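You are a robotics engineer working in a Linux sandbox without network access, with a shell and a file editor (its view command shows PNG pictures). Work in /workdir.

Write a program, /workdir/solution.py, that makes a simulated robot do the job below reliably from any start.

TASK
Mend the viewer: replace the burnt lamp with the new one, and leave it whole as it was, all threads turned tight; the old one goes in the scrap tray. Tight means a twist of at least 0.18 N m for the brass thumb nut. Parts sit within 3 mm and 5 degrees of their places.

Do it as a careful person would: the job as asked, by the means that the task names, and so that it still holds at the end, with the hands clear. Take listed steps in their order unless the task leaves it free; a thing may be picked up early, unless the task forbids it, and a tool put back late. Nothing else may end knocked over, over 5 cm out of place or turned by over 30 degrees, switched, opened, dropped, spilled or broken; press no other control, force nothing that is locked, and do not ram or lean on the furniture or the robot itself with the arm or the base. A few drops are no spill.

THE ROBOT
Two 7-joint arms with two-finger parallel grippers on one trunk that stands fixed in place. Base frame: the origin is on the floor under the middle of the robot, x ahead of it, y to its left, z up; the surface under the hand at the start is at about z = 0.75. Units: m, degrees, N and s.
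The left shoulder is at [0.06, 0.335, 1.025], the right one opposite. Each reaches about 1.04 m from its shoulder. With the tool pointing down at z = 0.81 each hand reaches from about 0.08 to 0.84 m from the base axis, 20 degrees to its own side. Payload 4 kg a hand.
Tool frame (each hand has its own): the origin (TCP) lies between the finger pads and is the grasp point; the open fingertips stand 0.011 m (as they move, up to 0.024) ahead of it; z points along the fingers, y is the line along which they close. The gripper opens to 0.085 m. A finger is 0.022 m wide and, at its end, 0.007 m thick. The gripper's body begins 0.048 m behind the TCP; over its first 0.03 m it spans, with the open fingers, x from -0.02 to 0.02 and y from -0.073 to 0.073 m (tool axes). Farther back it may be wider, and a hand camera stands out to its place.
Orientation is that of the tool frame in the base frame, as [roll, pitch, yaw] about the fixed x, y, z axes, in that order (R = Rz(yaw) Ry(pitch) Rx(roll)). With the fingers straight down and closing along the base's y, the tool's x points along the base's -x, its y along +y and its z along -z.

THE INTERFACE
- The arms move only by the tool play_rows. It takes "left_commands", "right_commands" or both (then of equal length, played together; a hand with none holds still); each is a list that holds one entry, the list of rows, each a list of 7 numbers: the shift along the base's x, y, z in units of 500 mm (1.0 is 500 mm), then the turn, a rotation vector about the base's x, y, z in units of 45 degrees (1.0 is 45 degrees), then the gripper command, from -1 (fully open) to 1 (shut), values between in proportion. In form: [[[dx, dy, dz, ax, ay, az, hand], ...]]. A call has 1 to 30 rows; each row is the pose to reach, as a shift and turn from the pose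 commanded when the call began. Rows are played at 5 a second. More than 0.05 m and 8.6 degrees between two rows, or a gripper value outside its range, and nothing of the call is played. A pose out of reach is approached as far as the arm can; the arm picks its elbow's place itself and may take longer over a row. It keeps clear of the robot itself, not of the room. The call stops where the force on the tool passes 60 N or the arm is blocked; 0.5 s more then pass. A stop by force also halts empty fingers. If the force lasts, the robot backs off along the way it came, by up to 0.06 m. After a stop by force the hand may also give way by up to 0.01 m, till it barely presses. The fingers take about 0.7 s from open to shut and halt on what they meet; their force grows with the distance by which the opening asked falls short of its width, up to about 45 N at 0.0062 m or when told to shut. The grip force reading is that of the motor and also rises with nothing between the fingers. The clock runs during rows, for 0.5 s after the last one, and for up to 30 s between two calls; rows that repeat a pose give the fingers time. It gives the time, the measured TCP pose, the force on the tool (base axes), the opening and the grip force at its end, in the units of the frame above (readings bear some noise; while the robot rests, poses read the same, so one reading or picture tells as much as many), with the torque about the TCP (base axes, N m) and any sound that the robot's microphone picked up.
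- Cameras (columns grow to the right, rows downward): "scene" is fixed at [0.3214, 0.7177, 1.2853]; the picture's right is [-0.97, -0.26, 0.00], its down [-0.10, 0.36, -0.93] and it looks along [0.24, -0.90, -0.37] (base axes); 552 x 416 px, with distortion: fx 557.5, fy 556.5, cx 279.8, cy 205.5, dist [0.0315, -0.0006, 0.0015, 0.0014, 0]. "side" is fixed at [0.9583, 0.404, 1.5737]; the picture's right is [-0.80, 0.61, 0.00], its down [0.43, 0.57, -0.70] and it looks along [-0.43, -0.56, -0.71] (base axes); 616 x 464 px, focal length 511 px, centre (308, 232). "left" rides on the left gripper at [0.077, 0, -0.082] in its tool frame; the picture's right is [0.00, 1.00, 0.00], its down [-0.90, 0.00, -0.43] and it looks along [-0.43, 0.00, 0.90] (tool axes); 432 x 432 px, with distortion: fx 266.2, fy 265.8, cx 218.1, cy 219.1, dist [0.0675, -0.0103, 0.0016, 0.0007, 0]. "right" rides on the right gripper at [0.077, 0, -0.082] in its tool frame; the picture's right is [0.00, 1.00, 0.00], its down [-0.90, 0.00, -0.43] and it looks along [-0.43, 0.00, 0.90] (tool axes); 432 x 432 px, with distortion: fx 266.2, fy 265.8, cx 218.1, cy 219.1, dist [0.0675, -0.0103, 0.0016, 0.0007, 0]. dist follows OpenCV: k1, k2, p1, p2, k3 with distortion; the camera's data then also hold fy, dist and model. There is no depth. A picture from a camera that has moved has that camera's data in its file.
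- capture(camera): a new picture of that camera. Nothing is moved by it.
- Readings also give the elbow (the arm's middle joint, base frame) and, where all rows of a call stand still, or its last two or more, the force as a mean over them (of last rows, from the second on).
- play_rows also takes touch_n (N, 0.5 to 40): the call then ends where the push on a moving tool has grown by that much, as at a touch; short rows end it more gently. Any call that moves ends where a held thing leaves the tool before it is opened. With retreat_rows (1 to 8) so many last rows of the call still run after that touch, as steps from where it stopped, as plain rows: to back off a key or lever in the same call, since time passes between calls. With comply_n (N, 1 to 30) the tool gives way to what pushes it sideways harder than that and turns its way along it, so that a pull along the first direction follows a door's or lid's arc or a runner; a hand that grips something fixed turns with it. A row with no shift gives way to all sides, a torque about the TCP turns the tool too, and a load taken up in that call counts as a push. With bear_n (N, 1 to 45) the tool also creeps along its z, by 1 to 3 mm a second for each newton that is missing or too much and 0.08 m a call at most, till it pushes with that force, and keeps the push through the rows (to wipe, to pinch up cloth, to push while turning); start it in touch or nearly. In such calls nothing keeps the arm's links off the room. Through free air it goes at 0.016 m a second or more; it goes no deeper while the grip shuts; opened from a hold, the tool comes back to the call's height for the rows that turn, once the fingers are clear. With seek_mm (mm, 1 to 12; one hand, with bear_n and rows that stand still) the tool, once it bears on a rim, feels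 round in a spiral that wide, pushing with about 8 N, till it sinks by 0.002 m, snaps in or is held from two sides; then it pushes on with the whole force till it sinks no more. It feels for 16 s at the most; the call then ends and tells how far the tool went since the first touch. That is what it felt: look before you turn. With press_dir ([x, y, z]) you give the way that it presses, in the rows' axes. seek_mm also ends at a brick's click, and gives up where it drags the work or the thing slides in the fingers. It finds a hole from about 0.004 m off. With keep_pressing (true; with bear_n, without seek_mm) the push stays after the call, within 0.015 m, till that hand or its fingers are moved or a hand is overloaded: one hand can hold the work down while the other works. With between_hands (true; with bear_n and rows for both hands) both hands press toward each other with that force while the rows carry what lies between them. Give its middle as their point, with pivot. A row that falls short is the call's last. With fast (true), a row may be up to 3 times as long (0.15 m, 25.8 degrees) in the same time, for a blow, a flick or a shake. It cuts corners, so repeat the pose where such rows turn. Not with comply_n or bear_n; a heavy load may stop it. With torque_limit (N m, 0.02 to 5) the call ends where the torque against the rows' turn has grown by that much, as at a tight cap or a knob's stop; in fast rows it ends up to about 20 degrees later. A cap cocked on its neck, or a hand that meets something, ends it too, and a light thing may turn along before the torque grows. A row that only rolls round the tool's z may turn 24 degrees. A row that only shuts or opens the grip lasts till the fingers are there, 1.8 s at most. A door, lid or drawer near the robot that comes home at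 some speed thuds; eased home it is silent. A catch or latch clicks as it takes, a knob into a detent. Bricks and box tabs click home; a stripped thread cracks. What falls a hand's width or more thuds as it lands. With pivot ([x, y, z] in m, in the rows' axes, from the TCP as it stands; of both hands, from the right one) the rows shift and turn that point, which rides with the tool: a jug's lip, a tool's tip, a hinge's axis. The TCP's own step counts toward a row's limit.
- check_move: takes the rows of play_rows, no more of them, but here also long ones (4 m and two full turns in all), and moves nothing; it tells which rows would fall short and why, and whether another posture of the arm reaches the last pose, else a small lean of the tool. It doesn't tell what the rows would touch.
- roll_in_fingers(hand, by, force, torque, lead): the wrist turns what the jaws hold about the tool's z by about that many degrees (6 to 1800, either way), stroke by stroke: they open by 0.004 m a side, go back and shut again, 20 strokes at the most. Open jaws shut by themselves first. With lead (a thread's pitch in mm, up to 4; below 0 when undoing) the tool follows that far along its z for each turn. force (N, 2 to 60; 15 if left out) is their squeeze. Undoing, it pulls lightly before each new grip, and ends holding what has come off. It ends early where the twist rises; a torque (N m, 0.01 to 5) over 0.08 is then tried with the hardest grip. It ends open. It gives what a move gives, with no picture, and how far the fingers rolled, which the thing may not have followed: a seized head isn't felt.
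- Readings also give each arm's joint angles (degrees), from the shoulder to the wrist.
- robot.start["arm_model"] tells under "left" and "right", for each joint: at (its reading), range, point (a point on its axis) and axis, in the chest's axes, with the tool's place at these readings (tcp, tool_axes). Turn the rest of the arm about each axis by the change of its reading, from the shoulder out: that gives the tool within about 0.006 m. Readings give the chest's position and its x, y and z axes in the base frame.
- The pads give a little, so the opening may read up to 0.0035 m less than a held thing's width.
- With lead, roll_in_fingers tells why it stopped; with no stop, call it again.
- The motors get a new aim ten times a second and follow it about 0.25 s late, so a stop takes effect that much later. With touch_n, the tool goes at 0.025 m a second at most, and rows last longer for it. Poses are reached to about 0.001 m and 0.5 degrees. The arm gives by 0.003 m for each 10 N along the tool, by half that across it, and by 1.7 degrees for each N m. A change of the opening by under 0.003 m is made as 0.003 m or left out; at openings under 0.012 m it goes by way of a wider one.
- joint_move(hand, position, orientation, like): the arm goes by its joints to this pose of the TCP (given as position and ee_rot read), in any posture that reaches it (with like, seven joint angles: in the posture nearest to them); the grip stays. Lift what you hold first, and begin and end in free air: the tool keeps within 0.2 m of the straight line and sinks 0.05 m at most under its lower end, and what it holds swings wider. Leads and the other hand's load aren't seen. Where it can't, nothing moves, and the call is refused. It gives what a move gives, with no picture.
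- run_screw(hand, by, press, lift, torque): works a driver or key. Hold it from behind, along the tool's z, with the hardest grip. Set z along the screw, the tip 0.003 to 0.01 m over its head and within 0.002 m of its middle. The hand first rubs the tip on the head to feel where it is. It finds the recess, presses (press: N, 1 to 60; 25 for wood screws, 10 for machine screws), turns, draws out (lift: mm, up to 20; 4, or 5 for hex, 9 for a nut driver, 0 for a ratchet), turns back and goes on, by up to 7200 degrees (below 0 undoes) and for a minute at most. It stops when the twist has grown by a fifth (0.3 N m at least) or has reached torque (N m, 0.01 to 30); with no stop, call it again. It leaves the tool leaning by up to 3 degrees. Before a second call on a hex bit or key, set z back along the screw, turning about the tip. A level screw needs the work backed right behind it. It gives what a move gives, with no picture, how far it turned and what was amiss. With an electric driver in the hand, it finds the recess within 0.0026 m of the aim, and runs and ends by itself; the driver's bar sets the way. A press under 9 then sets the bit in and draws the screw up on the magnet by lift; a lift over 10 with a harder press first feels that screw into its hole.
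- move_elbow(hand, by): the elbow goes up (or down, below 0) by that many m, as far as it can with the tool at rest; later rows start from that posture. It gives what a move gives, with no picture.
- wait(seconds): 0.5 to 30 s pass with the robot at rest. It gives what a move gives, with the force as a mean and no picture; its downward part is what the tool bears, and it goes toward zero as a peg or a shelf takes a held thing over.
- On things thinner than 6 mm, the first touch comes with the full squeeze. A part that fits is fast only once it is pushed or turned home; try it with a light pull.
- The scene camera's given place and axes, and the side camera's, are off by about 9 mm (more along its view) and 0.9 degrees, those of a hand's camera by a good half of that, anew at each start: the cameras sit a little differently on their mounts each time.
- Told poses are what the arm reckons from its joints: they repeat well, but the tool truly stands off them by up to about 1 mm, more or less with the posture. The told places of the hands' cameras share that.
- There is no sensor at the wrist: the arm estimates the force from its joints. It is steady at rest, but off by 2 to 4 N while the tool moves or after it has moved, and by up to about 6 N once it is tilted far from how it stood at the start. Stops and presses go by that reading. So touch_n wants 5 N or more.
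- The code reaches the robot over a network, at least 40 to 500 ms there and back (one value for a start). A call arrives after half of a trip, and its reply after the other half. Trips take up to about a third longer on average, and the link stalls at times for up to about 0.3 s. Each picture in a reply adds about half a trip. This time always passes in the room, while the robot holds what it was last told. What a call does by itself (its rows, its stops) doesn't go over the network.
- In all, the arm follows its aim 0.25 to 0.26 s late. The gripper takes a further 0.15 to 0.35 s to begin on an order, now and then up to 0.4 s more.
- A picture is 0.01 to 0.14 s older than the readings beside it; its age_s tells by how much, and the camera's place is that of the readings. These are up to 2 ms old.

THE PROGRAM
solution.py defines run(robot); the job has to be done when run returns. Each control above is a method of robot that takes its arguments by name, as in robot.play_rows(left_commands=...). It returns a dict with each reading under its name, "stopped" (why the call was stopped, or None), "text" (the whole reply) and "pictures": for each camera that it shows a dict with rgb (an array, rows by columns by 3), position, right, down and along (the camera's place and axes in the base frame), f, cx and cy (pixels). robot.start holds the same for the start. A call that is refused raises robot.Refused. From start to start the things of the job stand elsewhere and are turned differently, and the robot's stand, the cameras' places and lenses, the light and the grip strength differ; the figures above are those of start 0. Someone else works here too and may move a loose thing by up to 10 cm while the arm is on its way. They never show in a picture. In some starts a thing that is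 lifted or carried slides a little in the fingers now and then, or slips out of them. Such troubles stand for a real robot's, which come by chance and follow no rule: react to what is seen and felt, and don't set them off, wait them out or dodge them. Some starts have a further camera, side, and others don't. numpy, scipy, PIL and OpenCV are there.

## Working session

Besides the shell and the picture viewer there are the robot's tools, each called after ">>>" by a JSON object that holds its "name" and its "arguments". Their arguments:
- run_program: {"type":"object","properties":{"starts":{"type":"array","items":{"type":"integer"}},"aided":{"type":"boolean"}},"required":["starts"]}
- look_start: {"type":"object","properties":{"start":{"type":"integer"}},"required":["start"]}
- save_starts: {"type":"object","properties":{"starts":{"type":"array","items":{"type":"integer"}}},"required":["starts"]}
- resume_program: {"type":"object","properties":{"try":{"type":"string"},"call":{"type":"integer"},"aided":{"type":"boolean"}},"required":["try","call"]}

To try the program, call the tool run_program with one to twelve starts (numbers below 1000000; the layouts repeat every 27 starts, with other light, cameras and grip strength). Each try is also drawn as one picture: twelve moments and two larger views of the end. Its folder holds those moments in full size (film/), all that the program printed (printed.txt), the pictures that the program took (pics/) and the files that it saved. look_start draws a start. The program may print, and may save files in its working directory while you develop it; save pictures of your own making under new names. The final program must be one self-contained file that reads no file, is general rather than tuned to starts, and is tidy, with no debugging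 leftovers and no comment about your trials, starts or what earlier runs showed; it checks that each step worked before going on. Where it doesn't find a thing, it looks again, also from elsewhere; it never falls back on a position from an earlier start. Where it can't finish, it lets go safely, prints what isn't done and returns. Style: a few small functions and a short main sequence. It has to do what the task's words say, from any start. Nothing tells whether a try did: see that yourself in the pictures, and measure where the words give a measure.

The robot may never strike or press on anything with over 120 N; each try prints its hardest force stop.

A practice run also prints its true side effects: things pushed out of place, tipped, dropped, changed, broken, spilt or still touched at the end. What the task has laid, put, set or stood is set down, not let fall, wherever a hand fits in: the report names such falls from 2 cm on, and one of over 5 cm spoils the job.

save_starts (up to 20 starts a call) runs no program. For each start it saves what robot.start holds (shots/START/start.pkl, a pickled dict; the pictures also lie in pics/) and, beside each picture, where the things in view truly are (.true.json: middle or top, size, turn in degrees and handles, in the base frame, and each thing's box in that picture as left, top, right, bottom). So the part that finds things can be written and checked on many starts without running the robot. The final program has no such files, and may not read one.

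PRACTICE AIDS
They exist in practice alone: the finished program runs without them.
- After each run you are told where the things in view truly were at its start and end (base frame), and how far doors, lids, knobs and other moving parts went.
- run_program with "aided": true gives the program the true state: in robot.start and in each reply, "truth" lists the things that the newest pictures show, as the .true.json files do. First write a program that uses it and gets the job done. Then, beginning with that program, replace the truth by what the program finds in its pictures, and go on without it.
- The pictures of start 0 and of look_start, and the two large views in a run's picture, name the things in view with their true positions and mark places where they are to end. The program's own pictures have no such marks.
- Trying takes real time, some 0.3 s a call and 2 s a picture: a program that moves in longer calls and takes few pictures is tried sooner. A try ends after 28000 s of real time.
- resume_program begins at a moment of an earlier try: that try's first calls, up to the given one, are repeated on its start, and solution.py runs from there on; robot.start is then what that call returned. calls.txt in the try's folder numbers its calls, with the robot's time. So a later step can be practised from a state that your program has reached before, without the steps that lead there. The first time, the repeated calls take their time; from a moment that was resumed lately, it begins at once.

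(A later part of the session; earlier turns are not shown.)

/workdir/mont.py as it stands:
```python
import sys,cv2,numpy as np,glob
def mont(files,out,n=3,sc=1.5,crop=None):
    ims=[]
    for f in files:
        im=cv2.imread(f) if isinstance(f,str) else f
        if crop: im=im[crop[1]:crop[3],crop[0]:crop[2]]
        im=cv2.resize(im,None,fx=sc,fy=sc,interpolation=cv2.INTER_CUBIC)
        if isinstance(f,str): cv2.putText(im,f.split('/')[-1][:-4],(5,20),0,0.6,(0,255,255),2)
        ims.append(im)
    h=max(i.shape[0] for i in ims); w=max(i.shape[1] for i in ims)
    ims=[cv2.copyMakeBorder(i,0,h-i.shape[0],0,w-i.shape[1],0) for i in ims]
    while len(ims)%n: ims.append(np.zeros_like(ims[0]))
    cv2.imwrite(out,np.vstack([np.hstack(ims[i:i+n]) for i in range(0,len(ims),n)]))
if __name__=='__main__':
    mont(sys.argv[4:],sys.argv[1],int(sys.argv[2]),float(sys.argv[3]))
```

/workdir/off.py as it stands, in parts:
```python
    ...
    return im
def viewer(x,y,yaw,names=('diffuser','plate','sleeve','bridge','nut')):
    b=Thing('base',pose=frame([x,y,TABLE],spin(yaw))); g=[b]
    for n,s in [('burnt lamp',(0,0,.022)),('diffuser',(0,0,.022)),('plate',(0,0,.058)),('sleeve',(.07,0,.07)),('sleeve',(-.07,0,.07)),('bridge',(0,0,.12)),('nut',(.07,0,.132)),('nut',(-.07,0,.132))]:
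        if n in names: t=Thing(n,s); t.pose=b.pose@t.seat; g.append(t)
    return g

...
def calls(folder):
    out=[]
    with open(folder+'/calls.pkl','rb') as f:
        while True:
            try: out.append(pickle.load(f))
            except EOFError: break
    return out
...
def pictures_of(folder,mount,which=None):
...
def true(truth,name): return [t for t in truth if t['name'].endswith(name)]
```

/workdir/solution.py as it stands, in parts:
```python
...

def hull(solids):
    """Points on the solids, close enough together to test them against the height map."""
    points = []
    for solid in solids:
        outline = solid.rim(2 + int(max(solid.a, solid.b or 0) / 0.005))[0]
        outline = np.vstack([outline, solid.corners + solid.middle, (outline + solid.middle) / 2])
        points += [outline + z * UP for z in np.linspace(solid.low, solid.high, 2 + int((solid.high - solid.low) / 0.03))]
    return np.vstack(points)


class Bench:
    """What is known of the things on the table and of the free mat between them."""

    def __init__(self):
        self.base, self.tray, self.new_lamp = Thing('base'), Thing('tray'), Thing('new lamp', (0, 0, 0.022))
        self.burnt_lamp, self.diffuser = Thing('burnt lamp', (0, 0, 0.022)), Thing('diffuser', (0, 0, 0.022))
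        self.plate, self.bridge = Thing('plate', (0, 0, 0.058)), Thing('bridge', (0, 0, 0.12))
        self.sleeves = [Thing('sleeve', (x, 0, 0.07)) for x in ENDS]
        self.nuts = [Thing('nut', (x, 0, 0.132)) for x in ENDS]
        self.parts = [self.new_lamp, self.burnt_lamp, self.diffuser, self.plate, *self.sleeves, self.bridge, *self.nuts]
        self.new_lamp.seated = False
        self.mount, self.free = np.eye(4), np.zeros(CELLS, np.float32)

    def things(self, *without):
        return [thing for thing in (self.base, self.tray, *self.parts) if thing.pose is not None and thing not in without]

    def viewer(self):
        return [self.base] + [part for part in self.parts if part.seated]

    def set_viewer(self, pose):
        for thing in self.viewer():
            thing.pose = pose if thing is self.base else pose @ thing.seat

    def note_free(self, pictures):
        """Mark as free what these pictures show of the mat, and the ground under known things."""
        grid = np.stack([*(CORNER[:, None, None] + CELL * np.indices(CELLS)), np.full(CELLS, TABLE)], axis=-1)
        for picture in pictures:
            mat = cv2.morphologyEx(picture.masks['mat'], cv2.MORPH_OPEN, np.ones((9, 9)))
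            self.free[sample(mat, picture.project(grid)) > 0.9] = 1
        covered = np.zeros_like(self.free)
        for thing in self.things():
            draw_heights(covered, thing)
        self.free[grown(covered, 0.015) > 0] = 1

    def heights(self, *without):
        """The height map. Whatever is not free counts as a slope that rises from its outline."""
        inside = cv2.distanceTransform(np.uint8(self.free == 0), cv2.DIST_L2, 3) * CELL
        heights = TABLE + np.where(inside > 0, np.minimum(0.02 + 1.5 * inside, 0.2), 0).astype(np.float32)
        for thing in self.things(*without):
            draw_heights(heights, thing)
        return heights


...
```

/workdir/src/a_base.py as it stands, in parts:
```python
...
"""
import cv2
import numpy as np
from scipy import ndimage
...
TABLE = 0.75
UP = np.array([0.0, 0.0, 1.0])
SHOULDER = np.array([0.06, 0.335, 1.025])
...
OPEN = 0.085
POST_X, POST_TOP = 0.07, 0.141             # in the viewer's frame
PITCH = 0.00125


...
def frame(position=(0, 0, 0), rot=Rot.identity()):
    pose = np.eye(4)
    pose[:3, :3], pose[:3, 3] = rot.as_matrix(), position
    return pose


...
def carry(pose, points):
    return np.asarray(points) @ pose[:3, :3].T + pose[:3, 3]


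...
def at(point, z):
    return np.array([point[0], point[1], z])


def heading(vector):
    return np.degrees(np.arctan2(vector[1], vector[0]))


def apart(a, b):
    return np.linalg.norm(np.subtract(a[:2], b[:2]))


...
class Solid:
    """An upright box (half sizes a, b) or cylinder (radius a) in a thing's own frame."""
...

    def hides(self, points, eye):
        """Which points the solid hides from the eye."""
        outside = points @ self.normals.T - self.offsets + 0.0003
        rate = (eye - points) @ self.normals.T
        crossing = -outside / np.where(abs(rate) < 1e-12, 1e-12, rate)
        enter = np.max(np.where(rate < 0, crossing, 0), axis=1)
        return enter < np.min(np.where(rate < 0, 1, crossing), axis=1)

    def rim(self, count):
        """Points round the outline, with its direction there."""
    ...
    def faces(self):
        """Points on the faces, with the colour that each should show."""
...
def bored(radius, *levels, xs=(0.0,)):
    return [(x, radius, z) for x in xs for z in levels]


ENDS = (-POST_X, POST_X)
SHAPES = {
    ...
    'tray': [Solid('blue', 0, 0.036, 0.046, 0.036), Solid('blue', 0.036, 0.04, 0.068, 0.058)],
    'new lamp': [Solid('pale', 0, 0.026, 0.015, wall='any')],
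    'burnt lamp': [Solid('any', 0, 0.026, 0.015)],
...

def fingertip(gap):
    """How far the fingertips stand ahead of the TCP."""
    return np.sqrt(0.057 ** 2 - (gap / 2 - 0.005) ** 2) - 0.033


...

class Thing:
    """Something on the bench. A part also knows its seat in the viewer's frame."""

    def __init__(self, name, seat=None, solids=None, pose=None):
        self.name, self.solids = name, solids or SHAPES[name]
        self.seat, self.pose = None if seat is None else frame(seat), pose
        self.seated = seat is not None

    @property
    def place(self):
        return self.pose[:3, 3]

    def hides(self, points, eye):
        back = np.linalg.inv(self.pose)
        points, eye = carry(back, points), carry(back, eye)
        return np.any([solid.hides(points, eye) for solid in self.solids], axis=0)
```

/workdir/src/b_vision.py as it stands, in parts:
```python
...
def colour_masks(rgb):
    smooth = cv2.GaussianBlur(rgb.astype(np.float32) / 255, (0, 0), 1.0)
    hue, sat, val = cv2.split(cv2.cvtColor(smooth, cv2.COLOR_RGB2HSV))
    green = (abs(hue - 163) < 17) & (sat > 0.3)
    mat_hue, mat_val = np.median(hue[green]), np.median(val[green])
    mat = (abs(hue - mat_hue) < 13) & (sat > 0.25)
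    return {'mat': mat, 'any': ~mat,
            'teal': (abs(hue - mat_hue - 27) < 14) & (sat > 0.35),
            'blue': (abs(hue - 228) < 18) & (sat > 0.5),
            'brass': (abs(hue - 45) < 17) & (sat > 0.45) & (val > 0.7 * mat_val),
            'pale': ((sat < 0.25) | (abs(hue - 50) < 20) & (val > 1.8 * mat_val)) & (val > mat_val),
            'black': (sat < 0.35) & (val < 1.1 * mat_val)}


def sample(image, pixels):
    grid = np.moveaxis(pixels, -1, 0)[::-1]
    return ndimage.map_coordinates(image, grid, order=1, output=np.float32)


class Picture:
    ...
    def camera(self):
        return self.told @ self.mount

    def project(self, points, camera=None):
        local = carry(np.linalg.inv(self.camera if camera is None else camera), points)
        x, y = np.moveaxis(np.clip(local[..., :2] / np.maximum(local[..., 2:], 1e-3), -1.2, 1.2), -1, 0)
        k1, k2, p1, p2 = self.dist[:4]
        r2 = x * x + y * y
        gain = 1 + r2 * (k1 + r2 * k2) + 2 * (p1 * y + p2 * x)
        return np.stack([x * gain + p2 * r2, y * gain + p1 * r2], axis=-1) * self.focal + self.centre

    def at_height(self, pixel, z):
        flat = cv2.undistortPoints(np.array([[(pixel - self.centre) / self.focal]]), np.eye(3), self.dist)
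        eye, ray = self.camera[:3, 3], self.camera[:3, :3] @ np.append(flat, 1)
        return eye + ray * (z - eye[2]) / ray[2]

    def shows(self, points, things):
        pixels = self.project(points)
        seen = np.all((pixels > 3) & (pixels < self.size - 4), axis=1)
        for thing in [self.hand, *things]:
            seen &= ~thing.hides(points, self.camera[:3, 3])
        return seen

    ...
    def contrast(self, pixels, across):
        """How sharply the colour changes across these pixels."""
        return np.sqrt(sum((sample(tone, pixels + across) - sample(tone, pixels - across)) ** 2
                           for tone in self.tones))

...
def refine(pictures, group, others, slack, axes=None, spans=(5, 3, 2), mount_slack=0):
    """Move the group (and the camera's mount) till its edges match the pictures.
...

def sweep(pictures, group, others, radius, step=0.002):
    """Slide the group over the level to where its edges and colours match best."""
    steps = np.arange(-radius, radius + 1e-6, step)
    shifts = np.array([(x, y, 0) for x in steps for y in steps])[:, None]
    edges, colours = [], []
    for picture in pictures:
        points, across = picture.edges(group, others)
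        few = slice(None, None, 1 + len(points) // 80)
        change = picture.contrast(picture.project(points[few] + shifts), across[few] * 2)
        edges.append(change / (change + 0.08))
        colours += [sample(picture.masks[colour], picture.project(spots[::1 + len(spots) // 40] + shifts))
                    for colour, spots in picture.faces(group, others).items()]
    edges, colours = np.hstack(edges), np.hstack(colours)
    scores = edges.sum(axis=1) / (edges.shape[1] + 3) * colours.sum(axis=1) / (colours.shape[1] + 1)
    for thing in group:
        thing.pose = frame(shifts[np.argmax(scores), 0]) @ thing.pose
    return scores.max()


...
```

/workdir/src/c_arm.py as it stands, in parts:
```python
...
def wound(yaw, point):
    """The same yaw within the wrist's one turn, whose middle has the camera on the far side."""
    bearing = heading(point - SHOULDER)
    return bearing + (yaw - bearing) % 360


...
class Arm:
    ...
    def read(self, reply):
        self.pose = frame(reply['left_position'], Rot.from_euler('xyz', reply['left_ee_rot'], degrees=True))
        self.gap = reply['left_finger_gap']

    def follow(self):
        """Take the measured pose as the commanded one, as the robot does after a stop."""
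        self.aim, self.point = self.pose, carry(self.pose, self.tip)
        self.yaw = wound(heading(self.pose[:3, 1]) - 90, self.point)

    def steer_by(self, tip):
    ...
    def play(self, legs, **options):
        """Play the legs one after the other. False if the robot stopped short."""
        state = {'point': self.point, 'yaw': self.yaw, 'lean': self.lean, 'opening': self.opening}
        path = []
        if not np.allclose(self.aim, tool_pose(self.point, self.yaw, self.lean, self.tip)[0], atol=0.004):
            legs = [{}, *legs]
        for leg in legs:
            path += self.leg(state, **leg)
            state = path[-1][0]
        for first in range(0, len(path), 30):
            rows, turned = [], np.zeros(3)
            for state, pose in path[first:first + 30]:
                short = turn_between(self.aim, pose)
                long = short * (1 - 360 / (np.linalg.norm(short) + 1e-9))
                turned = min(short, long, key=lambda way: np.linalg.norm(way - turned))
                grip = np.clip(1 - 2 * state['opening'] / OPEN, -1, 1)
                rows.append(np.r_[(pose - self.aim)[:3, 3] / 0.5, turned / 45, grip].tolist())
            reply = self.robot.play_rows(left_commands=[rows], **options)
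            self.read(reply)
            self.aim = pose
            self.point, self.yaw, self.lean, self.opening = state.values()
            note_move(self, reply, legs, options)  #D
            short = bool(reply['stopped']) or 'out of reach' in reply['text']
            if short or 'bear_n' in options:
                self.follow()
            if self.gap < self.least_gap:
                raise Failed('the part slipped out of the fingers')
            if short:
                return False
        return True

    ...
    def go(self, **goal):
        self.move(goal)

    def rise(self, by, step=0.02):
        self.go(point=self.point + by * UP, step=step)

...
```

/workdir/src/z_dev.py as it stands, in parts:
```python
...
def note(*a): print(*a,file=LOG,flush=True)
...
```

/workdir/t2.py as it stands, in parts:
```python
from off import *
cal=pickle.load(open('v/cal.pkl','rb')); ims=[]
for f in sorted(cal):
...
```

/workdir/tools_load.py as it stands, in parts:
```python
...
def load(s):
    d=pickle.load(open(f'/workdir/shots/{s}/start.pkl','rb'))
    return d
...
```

View /workdir/v/a.png

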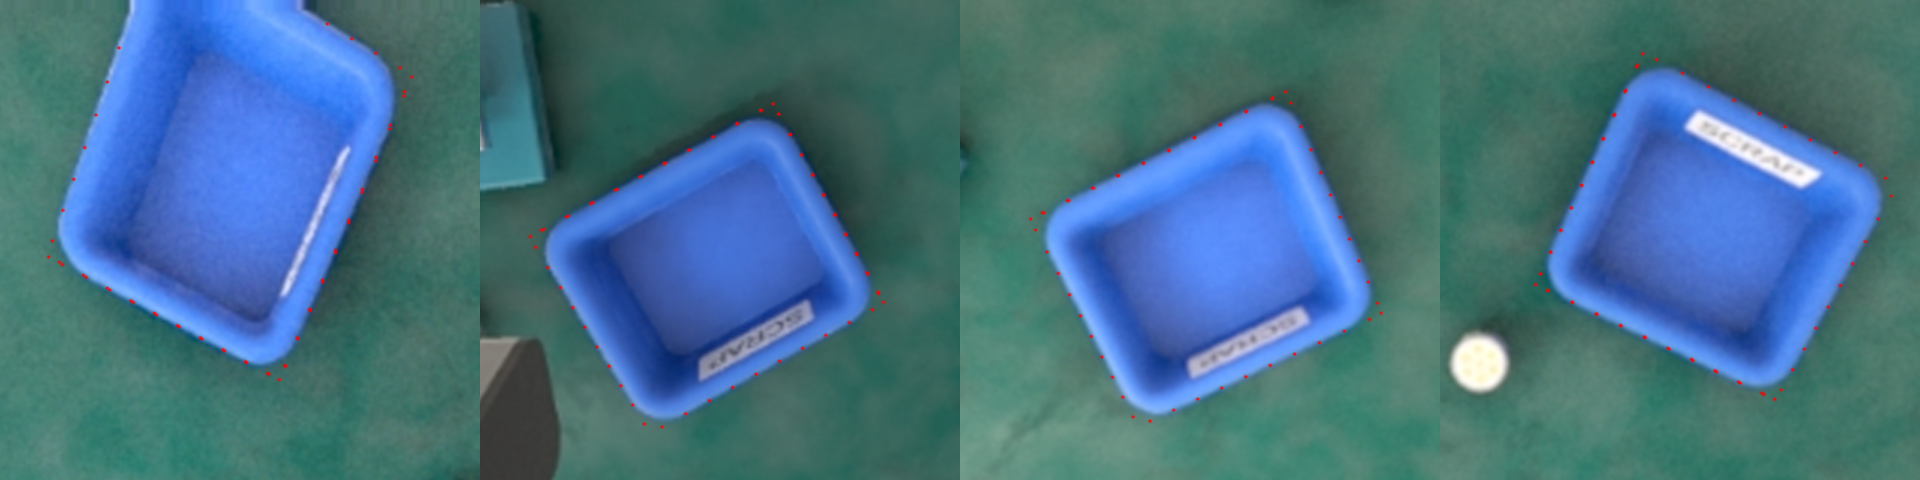

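```bash
cd /workdir; cat exp9.py | cut -c1-220; sed -n 10,57p lib2.py | cut -c1-200
```

```text
import numpy as np, pickle, re
from scipy.spatial.transform import Rotation as Rot
np.set_printoptions(suppress=True,precision=4,linewidth=200)
LOG=open('log.txt','w')
def log(*a): print(*a,file=LOG,flush=True)
UP=np.array([0,0,1.0])
def tool(yaw,lean=0.0): return Rot.from_euler('yz',[180+lean,yaw],degrees=True)
def at(xy,z): return np.array([xy[0],xy[1],z],float)
def extra(rep): return ' | '.join(l for l in rep['text'].split('\n') if not l.startswith(('t:','left_','right_','chest','left joints','right joints')))
class Hand:
    def __init__(s,robot,side):
        s.robot,s.side=robot,side; s.sign=1 if side=='left' else -1
        s.shoulder=np.array([0.06,0.335*s.sign,1.025])
        s.read(robot.start); s.aim,s.aim_rot=s.pos,s.rot
        s.opening=0.085 if robot.start[side+'_finger_force']<3 and s.gap>0.08 else (s.gap if robot.start[side+'_finger_force']<3 else 0)
        m=s.rot.as_matrix(); s.yaw=s.wound(np.degrees(np.arctan2(-m[0,1],m[1,1])),s.pos); s.lean=np.degrees(np.arctan2(m[2,0],-m[2,2]))*1.0
        log('init',s.yaw,s.lean,(tool(s.yaw,s.lean)*s.rot.inv()).magnitude())
    def bearing(s,p): return np.degrees(np.arctan2(p[1]-s.shoulder[1],p[0]-s.shoulder[0]))
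    def wound(s,yaw,p):
        a=s.bearing(p); return a+s.sign*((s.sign*(yaw-a))%360)
    def stretch(s,p,yaw,lean): return np.linalg.norm(p-0.3095*tool(yaw,lean).apply([0,0,1])-s.shoulder)
    def read(s,rep):
        s.rep=rep; s.pos=np.array(rep[s.side+'_position'],float); s.rot=Rot.from_euler('xyz',rep[s.side+'_ee_rot'],degrees=True)
        s.gap=rep[s.side+'_finger_gap']; s.force=np.array(rep[s.side+'_force']); s.torque=np.array(rep[s.side+'_ft_torque'])
    def play(s,path,tag='',**kw):
        for k in range(0,len(path),30):
            rows,last=[],np.zeros(3)
            for p,yaw,lean,op in path[k:k+30]:
                v=(tool(yaw,lean)*s.aim_rot.inv()).as_rotvec(degrees=True); n=np.linalg.norm(v)
                if n>1e-6:
                    w=v*(1-360/n)
                    if np.linalg.norm(w-last)<np.linalg.norm(v-last): v=w
                last=v
                rows.append([*map(float,(p-s.aim)/0.5),*map(float,v/45),float(np.clip(1-op/0.0425,-1,1))])
            t0=s.rep['t']
            rep=s.robot.play_rows(**{s.side+'_commands':[rows]},**kw); s.read(rep)
            s.aim,s.aim_rot,s.yaw,s.lean,s.opening=p,tool(yaw,lean),yaw,lean,op
            log('%s %-8s t %.1f (%.1f) aim %s y%.0f l%.0f err %s rerr %s F %s T %s gap %.4f %.0f J %s'%(s.side[0],tag,rep['t'],rep['t']-t0,p,yaw,lean,np.round((s.pos-p)*1e3,1),np.round((s.rot*s.aim_rot.inv()).as_rotvec(d
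            if rep['stopped'] or 'out of reach' in rep['text'] or 'bear_n' in kw:
                s.resync(); 
                if 'bear_n' not in kw: return False
        return True
    def resync(s):
        s.aim,s.aim_rot=s.pos,s.rot
        m=s.rot.as_matrix(); s.yaw=s.wound(np.degrees(np.arctan2(-m[0,1],m[1,1])),s.pos)
    def line(s,p=None,yaw=None,lean=None,op=None,step=0.04,turn=8.0):
        p=s.aim if p is None else p; yaw=s.yaw if yaw is None else yaw; lean=s.lean if lean is None else lean; op=s.opening if op is None else op
        n=int(max(1,np.ceil(np.linalg.norm(p-s.aim)/step),np.ceil(np.hypot(yaw-s.yaw,lean-s.lean)/turn)))
        return [(s.aim+(p-s.aim)*k/n,s.yaw+(yaw-s.yaw)*k/n,s.lean+(lean-s.lean)*k/n,op) for k in range(1,n+1)]
    def go(s,p=None,yaw=None,lean=None,op=None,step=0.04,turn=8.0,tag='',**kw): return s.play(s.line(p,yaw,lean,op,step,turn),tag,**kw)
    def grip(s,op): return s.go(op=op,tag='grip')
    def settle(s):
        p,R=s.aim,s.aim_rot; s.aim,s.aim_rot=s.pos,s.rot; s.play([(p,s.yaw,s.lean,s.opening)],'settle')
    def cap(s,c=None,names=None):
        rep=s.robot.capture(camera=c or s.side)
        if 'truth' in rep: log('   truth',' '.join('%s%s y%d t%d;'%(t['name'].split()[-1],t['centre'],t['yaw'],t['tilt']) for t in rep['truth'] if 'centre' in t and (names is None and t['name'].split()[-1] not in ('cup',
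        return rep
def thing(rep,name): return [t for t in rep['truth'] if t['name'].endswith(name)]
PAD=0.012
def tcp(g,yaw,lean): return g-PAD*tool(yaw,lean).apply([0,0,1])
def arc(H,n,z0,z1,y0,y1,lean,op,turn=None):
    turn=turn or (23 if lean==0 else 8.4)
    m=int(np.ceil(abs(y1-y0)/turn))
    return [(tcp(at(n,z0+(z1-z0)*k/m),y0+(y1-y0)*k/m,lean),y0+(y1-y0)*k/m,lean,op) for k in range(1,m+1)]
def plan(H,n):
    a=H.bearing(n); best=None
    for lean in (0,10,15,20,25,30):
        w=0
        while w<158 and max(H.stretch(tcp(at(n,0.912),a+180+q,lean),a+180+q,lean) for q in (w,-w))<0.722: w+=2
        if best is None or w>best[1]+8: best=(lean,w)
    lean,w=best; mid=a+180*H.sign
    return lean,mid-w,mid+w
def still(H,tag):
    rep=H.robot.wait(seconds=1.5); H.read(rep)
    log('%s yaw %.1f rerr %.2f err %s F %s T %s'%(tag,H.yaw,(H.rot*H.aim_rot.inv()).as_rotvec(degrees=True)[2],np.round((H.pos-H.aim)*1e3,1),H.force,H.torque),extra(rep))
def run(robot):
    try: main(robot)
    except Exception as e:
        import traceback; log(traceback.format_exc())
def main(robot):
    v=thing(robot.start,'base')[0]; key=round(v['centre'][0]*1000)
    mode={488:'curve',560:'curve',487:'curve',552:'roll',478:'roll'}.get(key,'lean')
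    if mode=='lean': return leaned(robot)
    H=Hand(robot,'left'); R=Hand(robot,'right')
    R.go(np.array([0.24,0.30*R.sign,1.2]),R.sign*40)
    n=sorted([np.array(t['centre']) for t in thing(robot.start,'nut')],key=lambda p:-np.linalg.norm(p-H.shoulder))[0]
    mid=H.bearing(n)+180; z=0.8955
    H.go(H.aim*[1,1,0]+[0,0,1.05],mid+60,0,0.04)
    H.go(tcp(at(n,0.945),mid+60,0)); H.go(tcp(at(n,z),mid+60,0),step=0.02); still(H,'open'); H.grip(0); still(H,'shut'); H.cap(names=['nut'])
    for k in range(8): H.go(yaw=H.yaw+(1 if k<3 else 3),tag='x'); still(H,'undo')
    H.go(yaw=mid+150,turn=23); H.cap(names=['nut'])
    if mode=='curve':
        for k in range(28):
            H.go(yaw=H.yaw-10,tag='x'); still(H,'do')
            if k>7 and k%2: H.cap(names=['nut','base'])
        for k in range(12): H.go(yaw=H.yaw+(1 if k<4 else 5),tag='x'); still(H,'undo')
        H.cap(names=['nut','base'])
    else:
        H.grip(0.04); H.go(yaw=mid,turn=23)
        for tq in (0.2,0.3,0.5,0.8,1.2):
            rep=robot.roll_in_fingers(hand='left',by=200,force=30,torque=tq,lead=1.25); H.read(rep); H.resync()
            log('roll',tq,rep['t'],rep['stopped'],extra(rep),[k for k in rep if not k.startswith(('left','right'))]); H.cap(names=['nut','base'])
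    H.grip(0.04); H.go(H.aim+UP*0.03)
def leaned(robot):
    v=thing(robot.start,'base')[0]; key=round(v['centre'][0]*1000)
    V={525:(0,0.0015,0),488:(0.001,0.0015,0),552:(0.0015,0.0015,0),583:(0.002,0.0015,0),560:(0,0.0005,0),487:(0,0.003,0),478:(0.001,0.0015,1),587:(0.003,0.0015,0),
       664:(0,0.0015,0),672:(0,0.0015,0),728:(0.001,0.0015,0),635:(0,0.0015,1)}[key]
    off,press,regrip=V
    side='left' if v['centre'][1]>-0.02 else 'right'
    H=Hand(robot,side); R=Hand(robot,'right' if side=='left' else 'left')
    R.go(np.array([0.24,0.30*R.sign,1.2]),R.sign*40)
    n=sorted([np.array(t['centre']) for t in thing(robot.start,'nut')],key=lambda p:-np.linalg.norm(p-H.shoulder))[0]
    lean,lo,hi=plan(H,n); log('plan',V,lean,lo,hi)
    z=0.882+0.003+0.0105*np.cos(np.radians(lean))+0.011*abs(np.sin(np.radians(lean))); z00=z
    mid=(lo+hi)/2
    H.go(H.aim*[1,1,0]+[0,0,1.05],mid,lean,0.04)
    H.go(tcp(at(n,0.945),mid,lean)); H.cap(names=['nut']); H.go(tcp(at(n,z),mid,lean),step=0.02)
    H.play(arc(H,n,z,z,mid,lo,lean,0.04)); H.grip(0); H.cap(names=['nut'])
    for k in range(8): H.play(arc(H,n,z,z,lo+2*k,lo+2*k+2,lean,0),'break')
    H.cap(names=['nut'])
    turned=16; start=lo+16
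    while True:
        z1=z+0.00125*(hi-start)/360
        H.play([(H.aim,H.yaw,lean,0)]+arc(H,n,z,z1,start,hi,lean,0),'turn'); turned+=hi-start; z=z1; start=lo
        if turned>1850:
            z0=H.pos[2]; H.go(H.aim+UP*0.004,tag='pull %d'%turned); H.cap(names=['nut'])
            if H.pos[2]-z0>0.0028: break
            H.go(H.aim-UP*0.004)
        if turned>3000: return
        H.play([(H.aim,H.yaw,lean,0.04)]+arc(H,n,z,z,hi,lo,lean,0.04),'back')
    H.go(H.aim+UP*0.006); H.cap(names=['nut'])
    zc=z00+0.007
    m=n+[off,0,0]
    H.go(tcp(at(m,zc+0.005),hi,lean))
    for dz in (0.003,0.002,0.001,0,-press): H.go(tcp(at(m,zc+dz),hi,lean),tag='down')
    H.cap(names=['nut']); z=zc-press
    if regrip: H.grip(0.04); H.cap(names=['nut']); H.grip(0); H.cap(names=['nut'])
    turned=0
    while turned<3200:
        z1=max(z00,z-0.00125*(hi-lo)/360)
        ok=H.play([(H.aim,H.yaw,lean,0)]+arc(H,n if turned else m,z,z1,hi,lo,lean,0),'tight',torque_limit=0.25); z=z1
        if turned==0:
            H.cap(names=['nut']); H.go(H.aim+UP*0.004,tag='pull'); H.go(H.aim-UP*0.004)
        turned+=hi-H.yaw; log('turned',turned)
        if not ok: break
        H.play([(H.aim,H.yaw,lean,0.04)]+arc(H,n,z,z,lo,hi,lean,0.04),'back')
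    H.cap(names=['nut'])
    H.grip(0.04); H.play(arc(H,n,z,z,H.yaw,min(hi,mid+50),lean,0.04),'back'); H.grip(0); H.cap(names=['nut'])
    for k in range(12):
        H.play(arc(H,n,z,z,H.yaw,H.yaw-5,lean,0),'step')
        still(H,'do')
        if k%3==2: H.cap(names=['nut'])
    H.grip(0.04); H.go(H.aim+UP*0.03); H.cap()
UP=np.array([0,0,1.0]); SHOULDER=np.array([0.06,0.335,1.025]); WRIST=np.array([0,0,-0.3095]); REACH=0.724; PAD=np.array([0,0,0.012])
def tool(yaw,lean=0.0): return Rot.from_euler('yz',[180+lean,yaw],degrees=True)
def at(xy,z): return np.array([xy[0],xy[1],z],float)
def bearing(p): return np.degrees(np.arctan2(p[1]-SHOULDER[1],p[0]-SHOULDER[0]))
def wound(yaw,p): return bearing(p)+(yaw-bearing(p))%360
def posed(point,yaw,lean,tip):
    rot,tilt=tool(yaw,lean),0.0
    axis=np.cross(point-SHOULDER,UP); axis/=np.linalg.norm(axis)
    for _ in range(6):
        r=Rot.from_rotvec(axis*tilt)*rot
        over=np.linalg.norm(point+r.apply(WRIST-tip)-SHOULDER)-REACH
        if over<1e-5: break
        tilt+=over/0.34
    return point-r.apply(tip),r,np.degrees(tilt)
class Arm:
    def __init__(s,robot):
        s.robot=robot; s.tip=PAD; s.read(robot.start); s.lean=0; s.opening=0.085; s.yaw=0; s.resync(); s.yaw=wound(s.yaw,s.point)
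    def read(s,rep):
        s.rep=rep; s.pos=np.array(rep['left_position'],float); s.rot=Rot.from_euler('xyz',rep['left_ee_rot'],degrees=True)
        s.gap=rep['left_finger_gap']; s.force=np.array(rep['left_force']); s.torque=np.array(rep['left_ft_torque'])
    def resync(s):
        s.aim,s.aim_rot=s.pos,s.rot; s.point=s.pos+s.rot.apply(s.tip)
        y=s.rot.apply([0,1,0]); s.yaw=wound(np.degrees(np.arctan2(-y[0],y[1])),s.point)
    def play(s,path,tag='',**kw):
        for k in range(0,len(path),30):
            rows,last=[],np.zeros(3)
            for point,yaw,lean,op in path[k:k+30]:
                p,r,tilt=posed(point,yaw,lean,s.tip)
                v=(r*s.aim_rot.inv()).as_rotvec(degrees=True); n=np.linalg.norm(v)
                if n>1e-6 and np.linalg.norm(v*(1-360/n)-last)<np.linalg.norm(v-last): v=v*(1-360/n)
                last=v
                rows.append([*map(float,(p-s.aim)/0.5),*map(float,v/45),float(np.clip(1-op/0.0425,-1,1))])
            t0=s.rep['t']
            rep=s.robot.play_rows(left_commands=[rows],**kw); s.read(rep)
            s.aim,s.aim_rot,s.point,s.yaw,s.lean,s.opening=p,r,point,yaw,lean,op
            log('l %-8s t %.1f (%.1f) aim %s y%.0f l%.0f e%.1f err %s rerr %s F %s T %s gap %.4f %.0f J %s'%(tag,rep['t'],rep['t']-t0,point,yaw,lean,tilt,np.round((s.pos-p)*1e3,1),np.round((s.rot*r.in
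            if rep['stopped'] or 'out of reach' in rep['text'] or 'bear_n' in kw:
                s.resync()
                if 'bear_n' not in kw: return False
        return True
    def line(s,point=None,yaw=None,lean=None,op=None,step=0.035,turn=7.0):
        point=s.point if point is None else point; yaw=s.yaw if yaw is None else yaw; lean=s.lean if lean is None else lean; op=s.opening if op is None else op
        n=int(max(1,np.ceil(np.linalg.norm(point-s.point)/step),np.ceil(np.hypot(yaw-s.yaw,lean-s.lean)/turn)))
        return [(s.point+(point-s.point)*k/n,s.yaw+(yaw-s.yaw)*k/n,s.lean+(lean-s.lean)*k/n,op) for k in range(1,n+1)]
    def go(s,point=None,yaw=None,lean=None,op=None,step=0.035,turn=7.0,tag='',**kw): return s.play(s.line(point,yaw,lean,op,step,turn),tag,**kw)
    def grip(s,op): return s.go(op=op,tag='grip')
    def cap(s,c='left',names=None):
        rep=s.robot.capture(camera=c); tlog(rep,names); return rep
```

```bash
cd /workdir; python3 - <<'EOF'
import re
p='src/a_base.py'; s=open(p).read()
s=s.replace('import cv2\n','from collections import namedtuple\n\nimport cv2\n')
a=s.index("ENDS = (-POST_X"); b=s.index("def fingertip")
s=s[:a]+'''# colour and size: the patch that a thing makes in a picture. tips: how far over it may lie.
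# waist, width and room: where a part is gripped, how wide it is there, and how far under that the fingers may go.
Kind = namedtuple('Kind', 'solids colour size tips waist width room', defaults=(0, 0, 0))
ENDS = (-POST_X, POST_X)
KINDS = {
    'base': Kind([Solid('teal', 0, 0.022, 0.095, 0.045),
                  Solid('black', 0.022, RING_TOP, 0.022, holes=bored(0.016, RING_TOP)),
                  *(Solid(None, 0.022, POST_TOP, 0.004, x=x) for x in ENDS)], 'teal', 0.05, [0]),
    'tray': Kind([Solid('blue', 0, TRAY_FLOOR, 0.046, 0.036),
                  *(Solid('blue', 0.036, 0.04, 0.058, 0.006, y=y) for y in (-0.052, 0.052)),
                  *(Solid('blue', 0.036, 0.04, 0.006, 0.048, x=x) for x in (-0.062, 0.062))], 'blue', 0.05, [0]),
    'new lamp': Kind([Solid('pale', 0, 0.026, 0.015, wall='other')], 'other', 0.014, [0, 90], 0.015, 0.03, 0.006),
    'burnt lamp': Kind([Solid('other', 0, 0.026, 0.015)], 'other', 0.014, [0, 90], 0.015, 0.03, 0.006),
    'diffuser': Kind([Solid('pale', 0, 0.036, 0.027, holes=bored(0.023, 0))],
                     'pale', 0.024, [0, 90, 180], 0.021, 0.054, 0.009),
    'plate': Kind([Solid('pale', 0, 0.012, 0.085, 0.025, holes=bored(0.016, 0, 0.012) + bored(0.005, 0, 0.012, xs=ENDS))],
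                  'pale', 0.045, [0], 0.007, 0.05, 0.004),
    'sleeve': Kind([Solid('black', 0, 0.05, 0.01, holes=bored(0.005, 0, 0.05))],
                   'black', 0.014, [0, 90], 0.032, 0.02, 0.01),
    'bridge': Kind([Solid('teal', 0, 0.012, 0.085, 0.018, holes=bored(0.005, 0, 0.012, xs=ENDS)),
                    Solid('black', 0.012, 0.028, 0.014), Solid('black', 0.028, 0.062, 0.017, 0.017)],
                   'black', 0.02, [0, 90], 0.046, 0.034, 0.012),
    'nut': Kind([Solid(None, 0, 0.005, 0.009, holes=bored(0.004, 0)),
                 Solid('brass', 0.005, 0.015, 0.015, holes=bored(0.004, 0.015), wall='other')],
                'brass', 0.013, [0, 90, 180], 0.01, 0.03, 0.007),
}


'''+s[b:]
s=s.replace('''POST_X, POST_TOP = 0.07, 0.141             # in the viewer's frame
PITCH = 0.00125
''','''POST_X, POST_TOP, RING_TOP = 0.07, 0.141, 0.028    # in the viewer's frame
NUT_DOWN, NUT_UP, PITCH = 0.132, 0.139, 0.00125    # a nut's height when tight and at the thread's end
TRAY_FLOOR = 0.003
ASIDE, TRAY, SEAT = 'aside', 'into the tray', 'into its place'
''')
a=s.index("class Thing:"); b=s.index("    def hides(self, points, eye):\n        back")
s=s[:a]+'''def hull(solids):
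    """Points on the solids, close enough together to test them against the height map."""
    points = []
    for solid in solids:
        outline = solid.rim(2 + int(max(solid.a, solid.b or 0) / 0.005))[0]
        outline = np.vstack([outline, solid.corners + solid.middle, (outline + solid.middle) / 2])
        points += [outline + z * UP for z in np.linspace(solid.low, solid.high, 2 + int((solid.high - solid.low) / 0.03))]
    return np.vstack(points)


class Thing:
    """Something on the bench. A part also knows its seat in the viewer's frame."""

    def __init__(self, name, seat=None, solids=None, pose=None):
        self.name, self.kind, self.pose = name, KINDS.get(name), pose
        self.solids = solids or self.kind.solids
        self.round = not self.solids[0].b
        self.seat = None if seat is None else frame(seat)
        self.seated, self.lost = seat is not None, False

    @property
    def place(self):
        return self.pose[:3, 3]

    def waist(self, pose=None):
        return carry(self.pose if pose is None else pose, self.kind.waist * UP)

    def tilt(self):
        return np.degrees(np.arccos(np.clip(self.pose[2, 2], -1, 1)))

    def resting(self, place, rot, support=TABLE):
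        """Its pose when it lies on a level support, turned like this, with its middle over the place."""
        points = rot.apply(hull(self.solids))
        return frame(at(place - (points.max(axis=0) + points.min(axis=0)) / 2, support - points[:, 2].min()), rot)

    def turns(self):
        """The ways in which it may lie on a level support."""
        return [Rot.from_euler('xz', [tip, yaw], degrees=True) for tip in self.kind.tips
                for yaw in (range(0, 360, 15) if tip == 90 else [0] if self.round else range(0, 180, 10))]

'''+s[b:]
open(p,'w').write(s)

p='src/b_vision.py'; s=open(p).read()
s=s.replace('''    return {'mat': mat, 'any': ~mat,
            'teal': (abs(hue - mat_hue - 27) < 14) & (sat > 0.35),
            'blue': (abs(hue - 228) < 18) & (sat > 0.5),
''','''    teal, blue = (abs(hue - mat_hue - 27) < 14) & (sat > 0.35), (abs(hue - 228) < 18) & (sat > 0.45)
    return {'mat': mat, 'teal': teal, 'blue': blue, 'other': ~(mat | teal | blue),
''')
s=s.replace('''    mat_hue, mat_val = np.median(hue[green]), np.median(val[green])''','''    mat_hue, mat_val = np.median(np.append(hue[green], 163)), np.median(np.append(val[green], 0.4))''')
a=s.index("    def at_height"); b=s.index("    def shows")
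s=s[:a]+s[b:]
a=s.index("def sweep(")
s=s[:a]+'''def sweep(pictures, group, others, radius, step, plane=np.eye(3)[:2]):
    """Slide the group in a plane to where its edges and colours match best."""
    steps = np.arange(-radius, radius + 1e-6, step)
    shifts = (np.array([(a, b) for a in steps for b in steps]) @ plane)[:, None]
    edges, colours = [], []
    for picture in pictures:
        points, across = picture.edges(group, others)
        few = slice(None, None, 1 + len(points) // 80)
        change = picture.contrast(picture.project(points[few] + shifts), across[few] * 2)
        edges.append(change / (change + 0.08))
        colours += [sample(picture.masks[colour], picture.project(spots[::1 + len(spots) // 40] + shifts))
                    for colour, spots in picture.faces(group, others).items()]
    edges, colours = np.hstack(edges), np.hstack(colours)
    scores = edges.sum(axis=1) / (edges.shape[1] + 3) * colours.sum(axis=1) / (colours.shape[1] + 1)
    for thing in group:
        thing.pose = frame(shifts[np.argmax(scores), 0]) @ thing.pose
    return scores.max()
'''
open(p,'w').write(s)

p='src/c_arm.py'; s=open(p).read()
s=s.replace('''        self.gap = reply['left_finger_gap']
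''','''        self.gap, self.wrist = reply['left_finger_gap'], reply['left_joint angles'][6]
''')
s=s.replace('''        self.yaw = wound(heading(self.pose[:3, 1]) - 90, self.point)
''','''        about = heading(self.point - SHOULDER) - self.wrist
        self.yaw = about + (heading(self.pose[:3, 1]) - 90 - about) % 360

    def state(self):
        return {'point': self.point, 'yaw': self.yaw, 'lean': self.lean, 'opening': self.opening}
''')
s=s.replace('''        state = {'point': self.point, 'yaw': self.yaw, 'lean': self.lean, 'opening': self.opening}
        path = []
''','''        state, path = self.state(), []
''')
s=s.replace('''            rows, turned = [], np.zeros(3)
            for state, pose in path[first:first + 30]:''','''            part, rows, turned = path[first:first + 30], [], np.zeros(3)
            for state, pose in part:''')
s=s.replace('''            short = bool(reply['stopped']) or 'out of reach' in reply['text']
            if short or 'bear_n' in options:
                self.follow()
''','''            short = bool(reply['stopped']) or 'out of reach' in reply['text']
            if short:
                self.lean = min(part, key=lambda row: np.linalg.norm(row[1] - self.pose))[0]['lean']
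                self.follow()
''')
a=s.index("    def rise(")
s=s[:a]+'''    def lower(self, point, step=0.005, touch=10):
        """Go down to the point, stopping at a touch. True if it got there."""
        return self.play([{'point': point, 'step': step}], touch_n=touch) or self.height() < point[2] + 0.002

    def height(self):
        return carry(self.pose, self.tip)[2]


def park_right_arm(robot):
    """Draw the right arm back, with its elbow up so that it doesn't swing out to the side."""
    try:
        reading = robot.move_elbow(hand='right', by=0.1)
    except robot.Refused:
        reading = robot.start
    note('elbow', robot.start['right_elbow'], reading['right_elbow'], reading['text'][-200:] if reading is not robot.start else 'refused')  #D
    shift = (np.array([0.24, -0.3, 1.2]) - reading['right_position']) / 0.5
    shares = np.linspace(0, 1, 7 + int(np.linalg.norm(shift) / 0.08))[1:]
    robot.play_rows(right_commands=[[np.r_[shift * share, 0, 0, -0.9 * share, -1].tolist() for share in shares]])
'''
open(p,'w').write(s)
EOF
cat > src/d_bench.py <<'EOF'


# ---------------------------------------------------------------- the bench

CELL, CORNER, CELLS = 0.0025, np.array([0.0, -0.65]), (480, 520)
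GRID = np.stack([*(CORNER[:, None, None] + CELL * np.indices(CELLS)), np.full(CELLS, TABLE)], axis=-1)
LEVEL = (0.004, 0.004, 0, 0, 0, 0.04)
LOOSE = (0.004, 0.004, 0.002, 0.08, 0.08, 0.08)
SURE = 0.3


def cells(points):
    index = np.clip((points[..., :2] - CORNER) / CELL + 0.5, 0, np.subtract(CELLS, 1)).astype(int)
    return index[..., 0], index[..., 1]


def grown(heights, margin):
    width = 2 * int(round(margin / CELL)) + 1
    return cv2.dilate(heights, cv2.getStructuringElement(cv2.MORPH_ELLIPSE, (width, width)))


def tops(things):
    """How high the things reach in each cell; 0 where there is none."""
    heights = np.zeros(CELLS, np.float32)
    for thing in things:
        for solid in thing.solids:
            corners = carry(thing.pose, np.vstack([solid.corners + solid.middle + z * UP for z in (solid.low, solid.high)]))
            outline = cv2.convexHull(np.column_stack(cells(corners)[::-1]).astype(np.int32))
            heights = np.maximum(heights, cv2.fillConvexPoly(0 * heights, outline, float(corners[:, 2].max())))
    return heights


def headroom(points, heights):
    return np.min(points[:, 2] - heights[cells(points)])


class Bench:
    """What is known of the things on the table and of the free mat between them."""

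    def __init__(self):
        self.base, self.tray, self.new_lamp = Thing('base'), Thing('tray'), Thing('new lamp', (0, 0, 0.022))
        self.burnt_lamp, self.diffuser = Thing('burnt lamp', (0, 0, 0.022)), Thing('diffuser', (0, 0, 0.022))
        self.plate, self.bridge = Thing('plate', (0, 0, 0.058)), Thing('bridge', (0, 0, 0.12))
        self.sleeves = [Thing('sleeve', (x, 0, 0.07)) for x in ENDS]
        self.nuts = [Thing('nut', (x, 0, NUT_DOWN)) for x in ENDS]
        self.parts = [self.new_lamp, self.burnt_lamp, self.diffuser, self.plate, *self.sleeves, self.bridge, *self.nuts]
        self.new_lamp.seated = False
        self.mount, self.free = np.eye(4), np.zeros(CELLS, bool)

    def things(self, *without):
        return [thing for thing in (self.base, self.tray, *self.parts) if thing.pose is not None and thing not in without]

    def scene(self, thing):
        """What moves together with the thing, and the rest."""
        viewer = [self.base] + [part for part in self.parts if part.seated]
        group = viewer if thing in viewer else [thing]
        return group, [other for other in self.things(*group) if not other.lost]

    def put(self, thing, pose):
        thing.pose = pose
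        for part in self.parts:
            if part.seated:
                part.pose = self.base.pose @ part.seat

    def goal_pose(self, part, goal):
        return self.base.pose @ part.seat if goal == SEAT else self.tray.pose @ frame(TRAY_FLOOR * UP)

    def has_arrived(self, part, goal):
        if goal == SEAT:
            return part.seated and (part.name != 'nut' or part.seat[2, 3] == NUT_DOWN)
        if goal == TRAY:
            return np.all(abs(carry(np.linalg.inv(self.tray.pose), part.waist())) < (0.045, 0.035, 0.03))
        clear = headroom(carry(part.pose, hull(part.solids)), grown(self.heights(part), 0.015)) > -0.004
        return clear and part.tilt() < 6 and part.place[2] < TABLE + 0.005

    def note_free(self, pictures):
        """Mark as free what these pictures show of the mat, and the ground under known things."""
        for picture in pictures:
            mat = cv2.morphologyEx(picture.masks['mat'], cv2.MORPH_OPEN, np.ones((9, 9)))
            self.free |= sample(mat, picture.project(GRID)) > 0.9
        self.free |= grown(tops(self.things()), 0.02) > 0

    def heights(self, *without):
        """The height map. Whatever is not free counts as a slope that rises from its outline."""
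        inside = cv2.distanceTransform(np.uint8(~self.free), cv2.DIST_L2, 3) * CELL
        return np.maximum(TABLE + np.minimum(1.7 * inside, 0.2), tops(self.things(*without)))

    def calibrate(self, close, far):
        """Find the error of the camera's mount from pictures of the viewer that were taken all round."""
        (viewer, _), pose, seen = self.scene(self.base), self.base.pose, []
        for picture in close:
            self.put(self.base, pose)
            sweep([picture], viewer, [], 0.022, 0.002)
            refine([picture], viewer, [], (0.004, 0.004, 0.008, 0, 0, 0.03))
            seen.append(self.base.place - pose[:3, 3])
        effects = np.vstack([np.hstack([np.eye(3)[:, :2], -picture.camera[:3, :3]]) for picture in close])
        shifts = np.linalg.lstsq(effects, np.concatenate(seen), rcond=None)[0]
        self.mount[:] = self.mount @ frame(shifts[2:])
        self.put(self.base, frame(at(shifts, 0)) @ pose)
        return refine(close + far, viewer, [], LEVEL, spans=(5, 3, 2, 2), mount_slack=[0.005] * 3 + [0.008] * 3)

    def patches(self, pictures, thing):
        """Places where the pictures show a patch of the thing's colour and size that is no known part."""
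        group, others = self.scene(thing)
        grid = GRID[::2, ::2].copy()
        grid[..., 2] = np.maximum(TABLE, cv2.medianBlur(tops(others)[::2, ::2].copy(), 5)) + thing.kind.size
        points, size, strength = grid.reshape(-1, 3), thing.kind.size / (2 * CELL), 0
        for picture in pictures:
            patch = sample(picture.masks[thing.kind.colour], picture.project(points))
            patch[patch > 0] *= picture.shows(points[patch > 0], [other for other in others if other is not self.tray])
            patch = patch.reshape(grid.shape[:2])
            strength = np.maximum(strength, ndimage.gaussian_filter(patch, 0.6 * size) - ndimage.gaussian_filter(patch, 1.6 * size))
        loose = [other for other in others if other.seat is not None and not other.seated]
        strength *= (grown(tops(loose), 0.005)[::2, ::2] == 0) & (abs(grid[..., 0] - 0.54) < 0.34) & (abs(grid[..., 1]) < 0.5)
        peaks = (strength == ndimage.maximum_filter(strength, 1 + int(3 * size))) & (strength > 0.08)
        return grid[peaks][np.argsort(-strength[peaks])[:6]] - thing.kind.size * UP

    def guesses(self, pictures, thing, places):
        """For each place the pose in which the thing fits best there, the likeliest first."""
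        (group, others), size, found = self.scene(thing), thing.kind.size, []
        for place in places:
            tried = []
            for support in {TABLE, place[2] if thing.seat is not None else TABLE}:
                for rot in thing.turns():
                    self.put(thing, thing.resting(place, rot, support))
                    tried.append((sweep(pictures, group, others, 0.008 + 0.7 * size, 0.0015 + 0.07 * size), thing.pose))
            fitted = []
            for _, pose in sorted(tried, key=lambda pair: -pair[0])[:3]:
                self.put(thing, pose)
                fitted.append((refine(pictures, group, others, LEVEL, spans=(6, 4, 2)), thing.pose))
            found.append(max(fitted, key=lambda pair: pair[0]))
        return sorted(found, key=lambda pair: -pair[0])
EOF
cat > t3.py <<'EOF'
from off import *
import time
cal=pickle.load(open('v/cal.pkl','rb'))
for f in sorted(cal):
    b=Bench(); ps=pictures_of(f,b.mount); truth=calls(f)[0][2]['truth']
    for th,nm in ((b.base,'base'),(b.tray,'tray'),(b.new_lamp,'lamp')):
        t=time.time(); pl=b.patches(ps[:3],th); t1=time.time()-t; g=b.guesses(ps[:3],th,pl); b.put(th,g[0][1]); tr=true(truth,nm)
        c=tr[0].get('top',tr[0].get('centre')) if tr else [0,0]
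        print(f[-2:],nm,len(pl),np.round([x[0] for x in g],2),'d',[int(apart(p,c)*1e3) for p in pl],np.round((th.place[:2]-c[:2])*1e3),'%.0f %.0f'%(th.tilt(),(heading(th.pose[:3,0])-tr[0]['yaw']+90)%180-90 if tr else 0),'%.1f %.1fs'%(t1,time.time()-t))
        if th is b.base: b.calibrate(ps[7:11],ps[:3])
EOF
cat > src/e_job.py <<'EOF'
EOF
sed -i "s/^G={}/G={'note':lambda *a:None,'note_move':lambda *a:None}/" off.py; python3 t3.py
```

```text
27 base 5 [0.49 0.14 0.09 0.01 0.01] d [80, 33, 403, 213, 211] [5. 2.] 0 1 0.1 10.9s
27 tray 1 [0.47] d [10] [ 0. -1.] 0 -3 0.0 1.2s
27 lamp 6 [0.84 0.61 0.32 0.27 0.   0.  ] d [2, 443, 303, 162, 229, 349] [1. 0.] 0 -82 0.3 6.6s
29 base 2 [0.55 0.12] d [14, 343] [-0. -6.] 0 -1 0.1 4.1s
29 tray 1 [0.48] d [4] [0. 1.] 0 -0 0.1 1.1s
29 lamp 6 [0.73 0.4  0.25 0.23 0.12 0.  ] d [4, 279, 214, 168, 554, 440] [1. 0.] 0 10 0.2 6.1s
31 base 3 [0.57 0.1  0.02] d [34, 193, 197] [-8.  1.] 0 -0 0.0 6.0s
31 tray 1 [0.46] d [25] [-1.  2.] 0 -0 0.1 0.9s
31 lamp 6 [0.74 0.42 0.41 0.38 0.27 0.25] d [2, 253, 819, 81, 208, 667] [-0.  1.] 0 83 0.1 5.6s
32 base 3 [0.49 0.09 0.08] d [80, 40, 208] [8. 2.] 0 -1 0.0 6.2s
32 tray 1 [0.52] d [8] [-0.  1.] 0 -1 0.0 1.0s
32 lamp 6 [0.78 0.39 0.31 0.29 0.   0.  ] d [3, 156, 123, 122, 222, 292] [-0.  0.] 0 53 0.1 5.7s
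34 base 3 [0.5  0.08 0.05] d [37, 235, 267] [ 4. -8.] 0 -1 0.0 6.1s
34 tray 1 [0.47] d [0] [1. 2.] 0 0 0.0 1.0s
34 lamp 6 [0.68 0.54 0.38 0.3  0.23 0.  ] d [4, 189, 208, 186, 719, 538] [1. 2.] 0 24 0.1 5.5s
37 base 2 [0.59 0.08] d [6, 312] [1. 1.] 0 -0 0.0 4.1s
37 tray 1 [0.46] d [25] [1. 3.] 0 0 0.0 0.9s
37 lamp 6 [0.79 0.41 0.4  0.24 0.01 0.01] d [2, 98, 159, 213, 227, 158] [0. 1.] 0 56 0.1 6.5s
40 base 3 [0.48 0.09 0.  ] d [48, 279, 223] [-1.  4.] 0 -0 0.0 5.9s
40 tray 1 [0.42] d [7] [0. 2.] 0 -1 0.0 0.8s
40 lamp 6 [0.76 0.45 0.37 0.21 0.03 0.  ] d [2, 774, 597, 173, 119, 234] [0. 1.] 0 57 0.1 5.1s
42 base 4 [0.55 0.11 0.06 0.01] d [48, 70, 317, 291] [-3.  4.] 0 -0 0.0 7.2s
42 tray 1 [0.44] d [8] [-0.  1.] 0 0 0.0 0.9s
42 lamp 6 [0.75 0.52 0.37 0.26 0.22 0.  ] d [3, 458, 378, 313, 245, 580] [ 0. -0.] 0 32 0.1 5.2s
45 base 2 [0.09 0.09] d [88, 359] [ 296. -207.] 0 -17 0.0 3.7s
45 tray 1 [0.45] d [7] [ 5. -3.] 0 -0 0.0 0.9s
45 lamp 6 [0.66 0.46 0.08 0.06 0.06 0.02] d [8, 166, 163, 222, 415, 333] [ 5. -2.] 0 88 0.2 6.6s
48 base 1 [0.09] d [112] [ -2. -81.] 0 2 0.0 2.0s
48 tray 1 [0.38] d [5] [ 1. -1.] 0 -1 0.0 0.9s
48 lamp 6 [0.64 0.34 0.14 0.12 0.11 0.07] d [4, 294, 334, 129, 254, 253] [ 3. -2.] 0 3 0.1 6.3s
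51 base 2 [0.54 0.14] d [27, 319] [2. 7.] 0 1 0.0 3.5s
51 tray 1 [0.48] d [4] [1. 0.] 0 1 0.0 1.0s
51 lamp 6 [0.76 0.63 0.4  0.26 0.25 0.  ] d [1, 427, 213, 178, 417, 488] [ 0. -0.] 0 24 0.1 5.2s
53 base 2 [0.34 0.09] d [29, 268] [-1. -3.] 0 -1 0.0 3.6s
53 tray 1 [0.47] d [5] [-0.  2.] 0 -0 0.0 0.8s
53 lamp 6 [0.81 0.52 0.4  0.32 0.   0.  ] d [2, 248, 208, 186, 370, 549] [-1.  2.] 0 -64 0.1 5.0s
```

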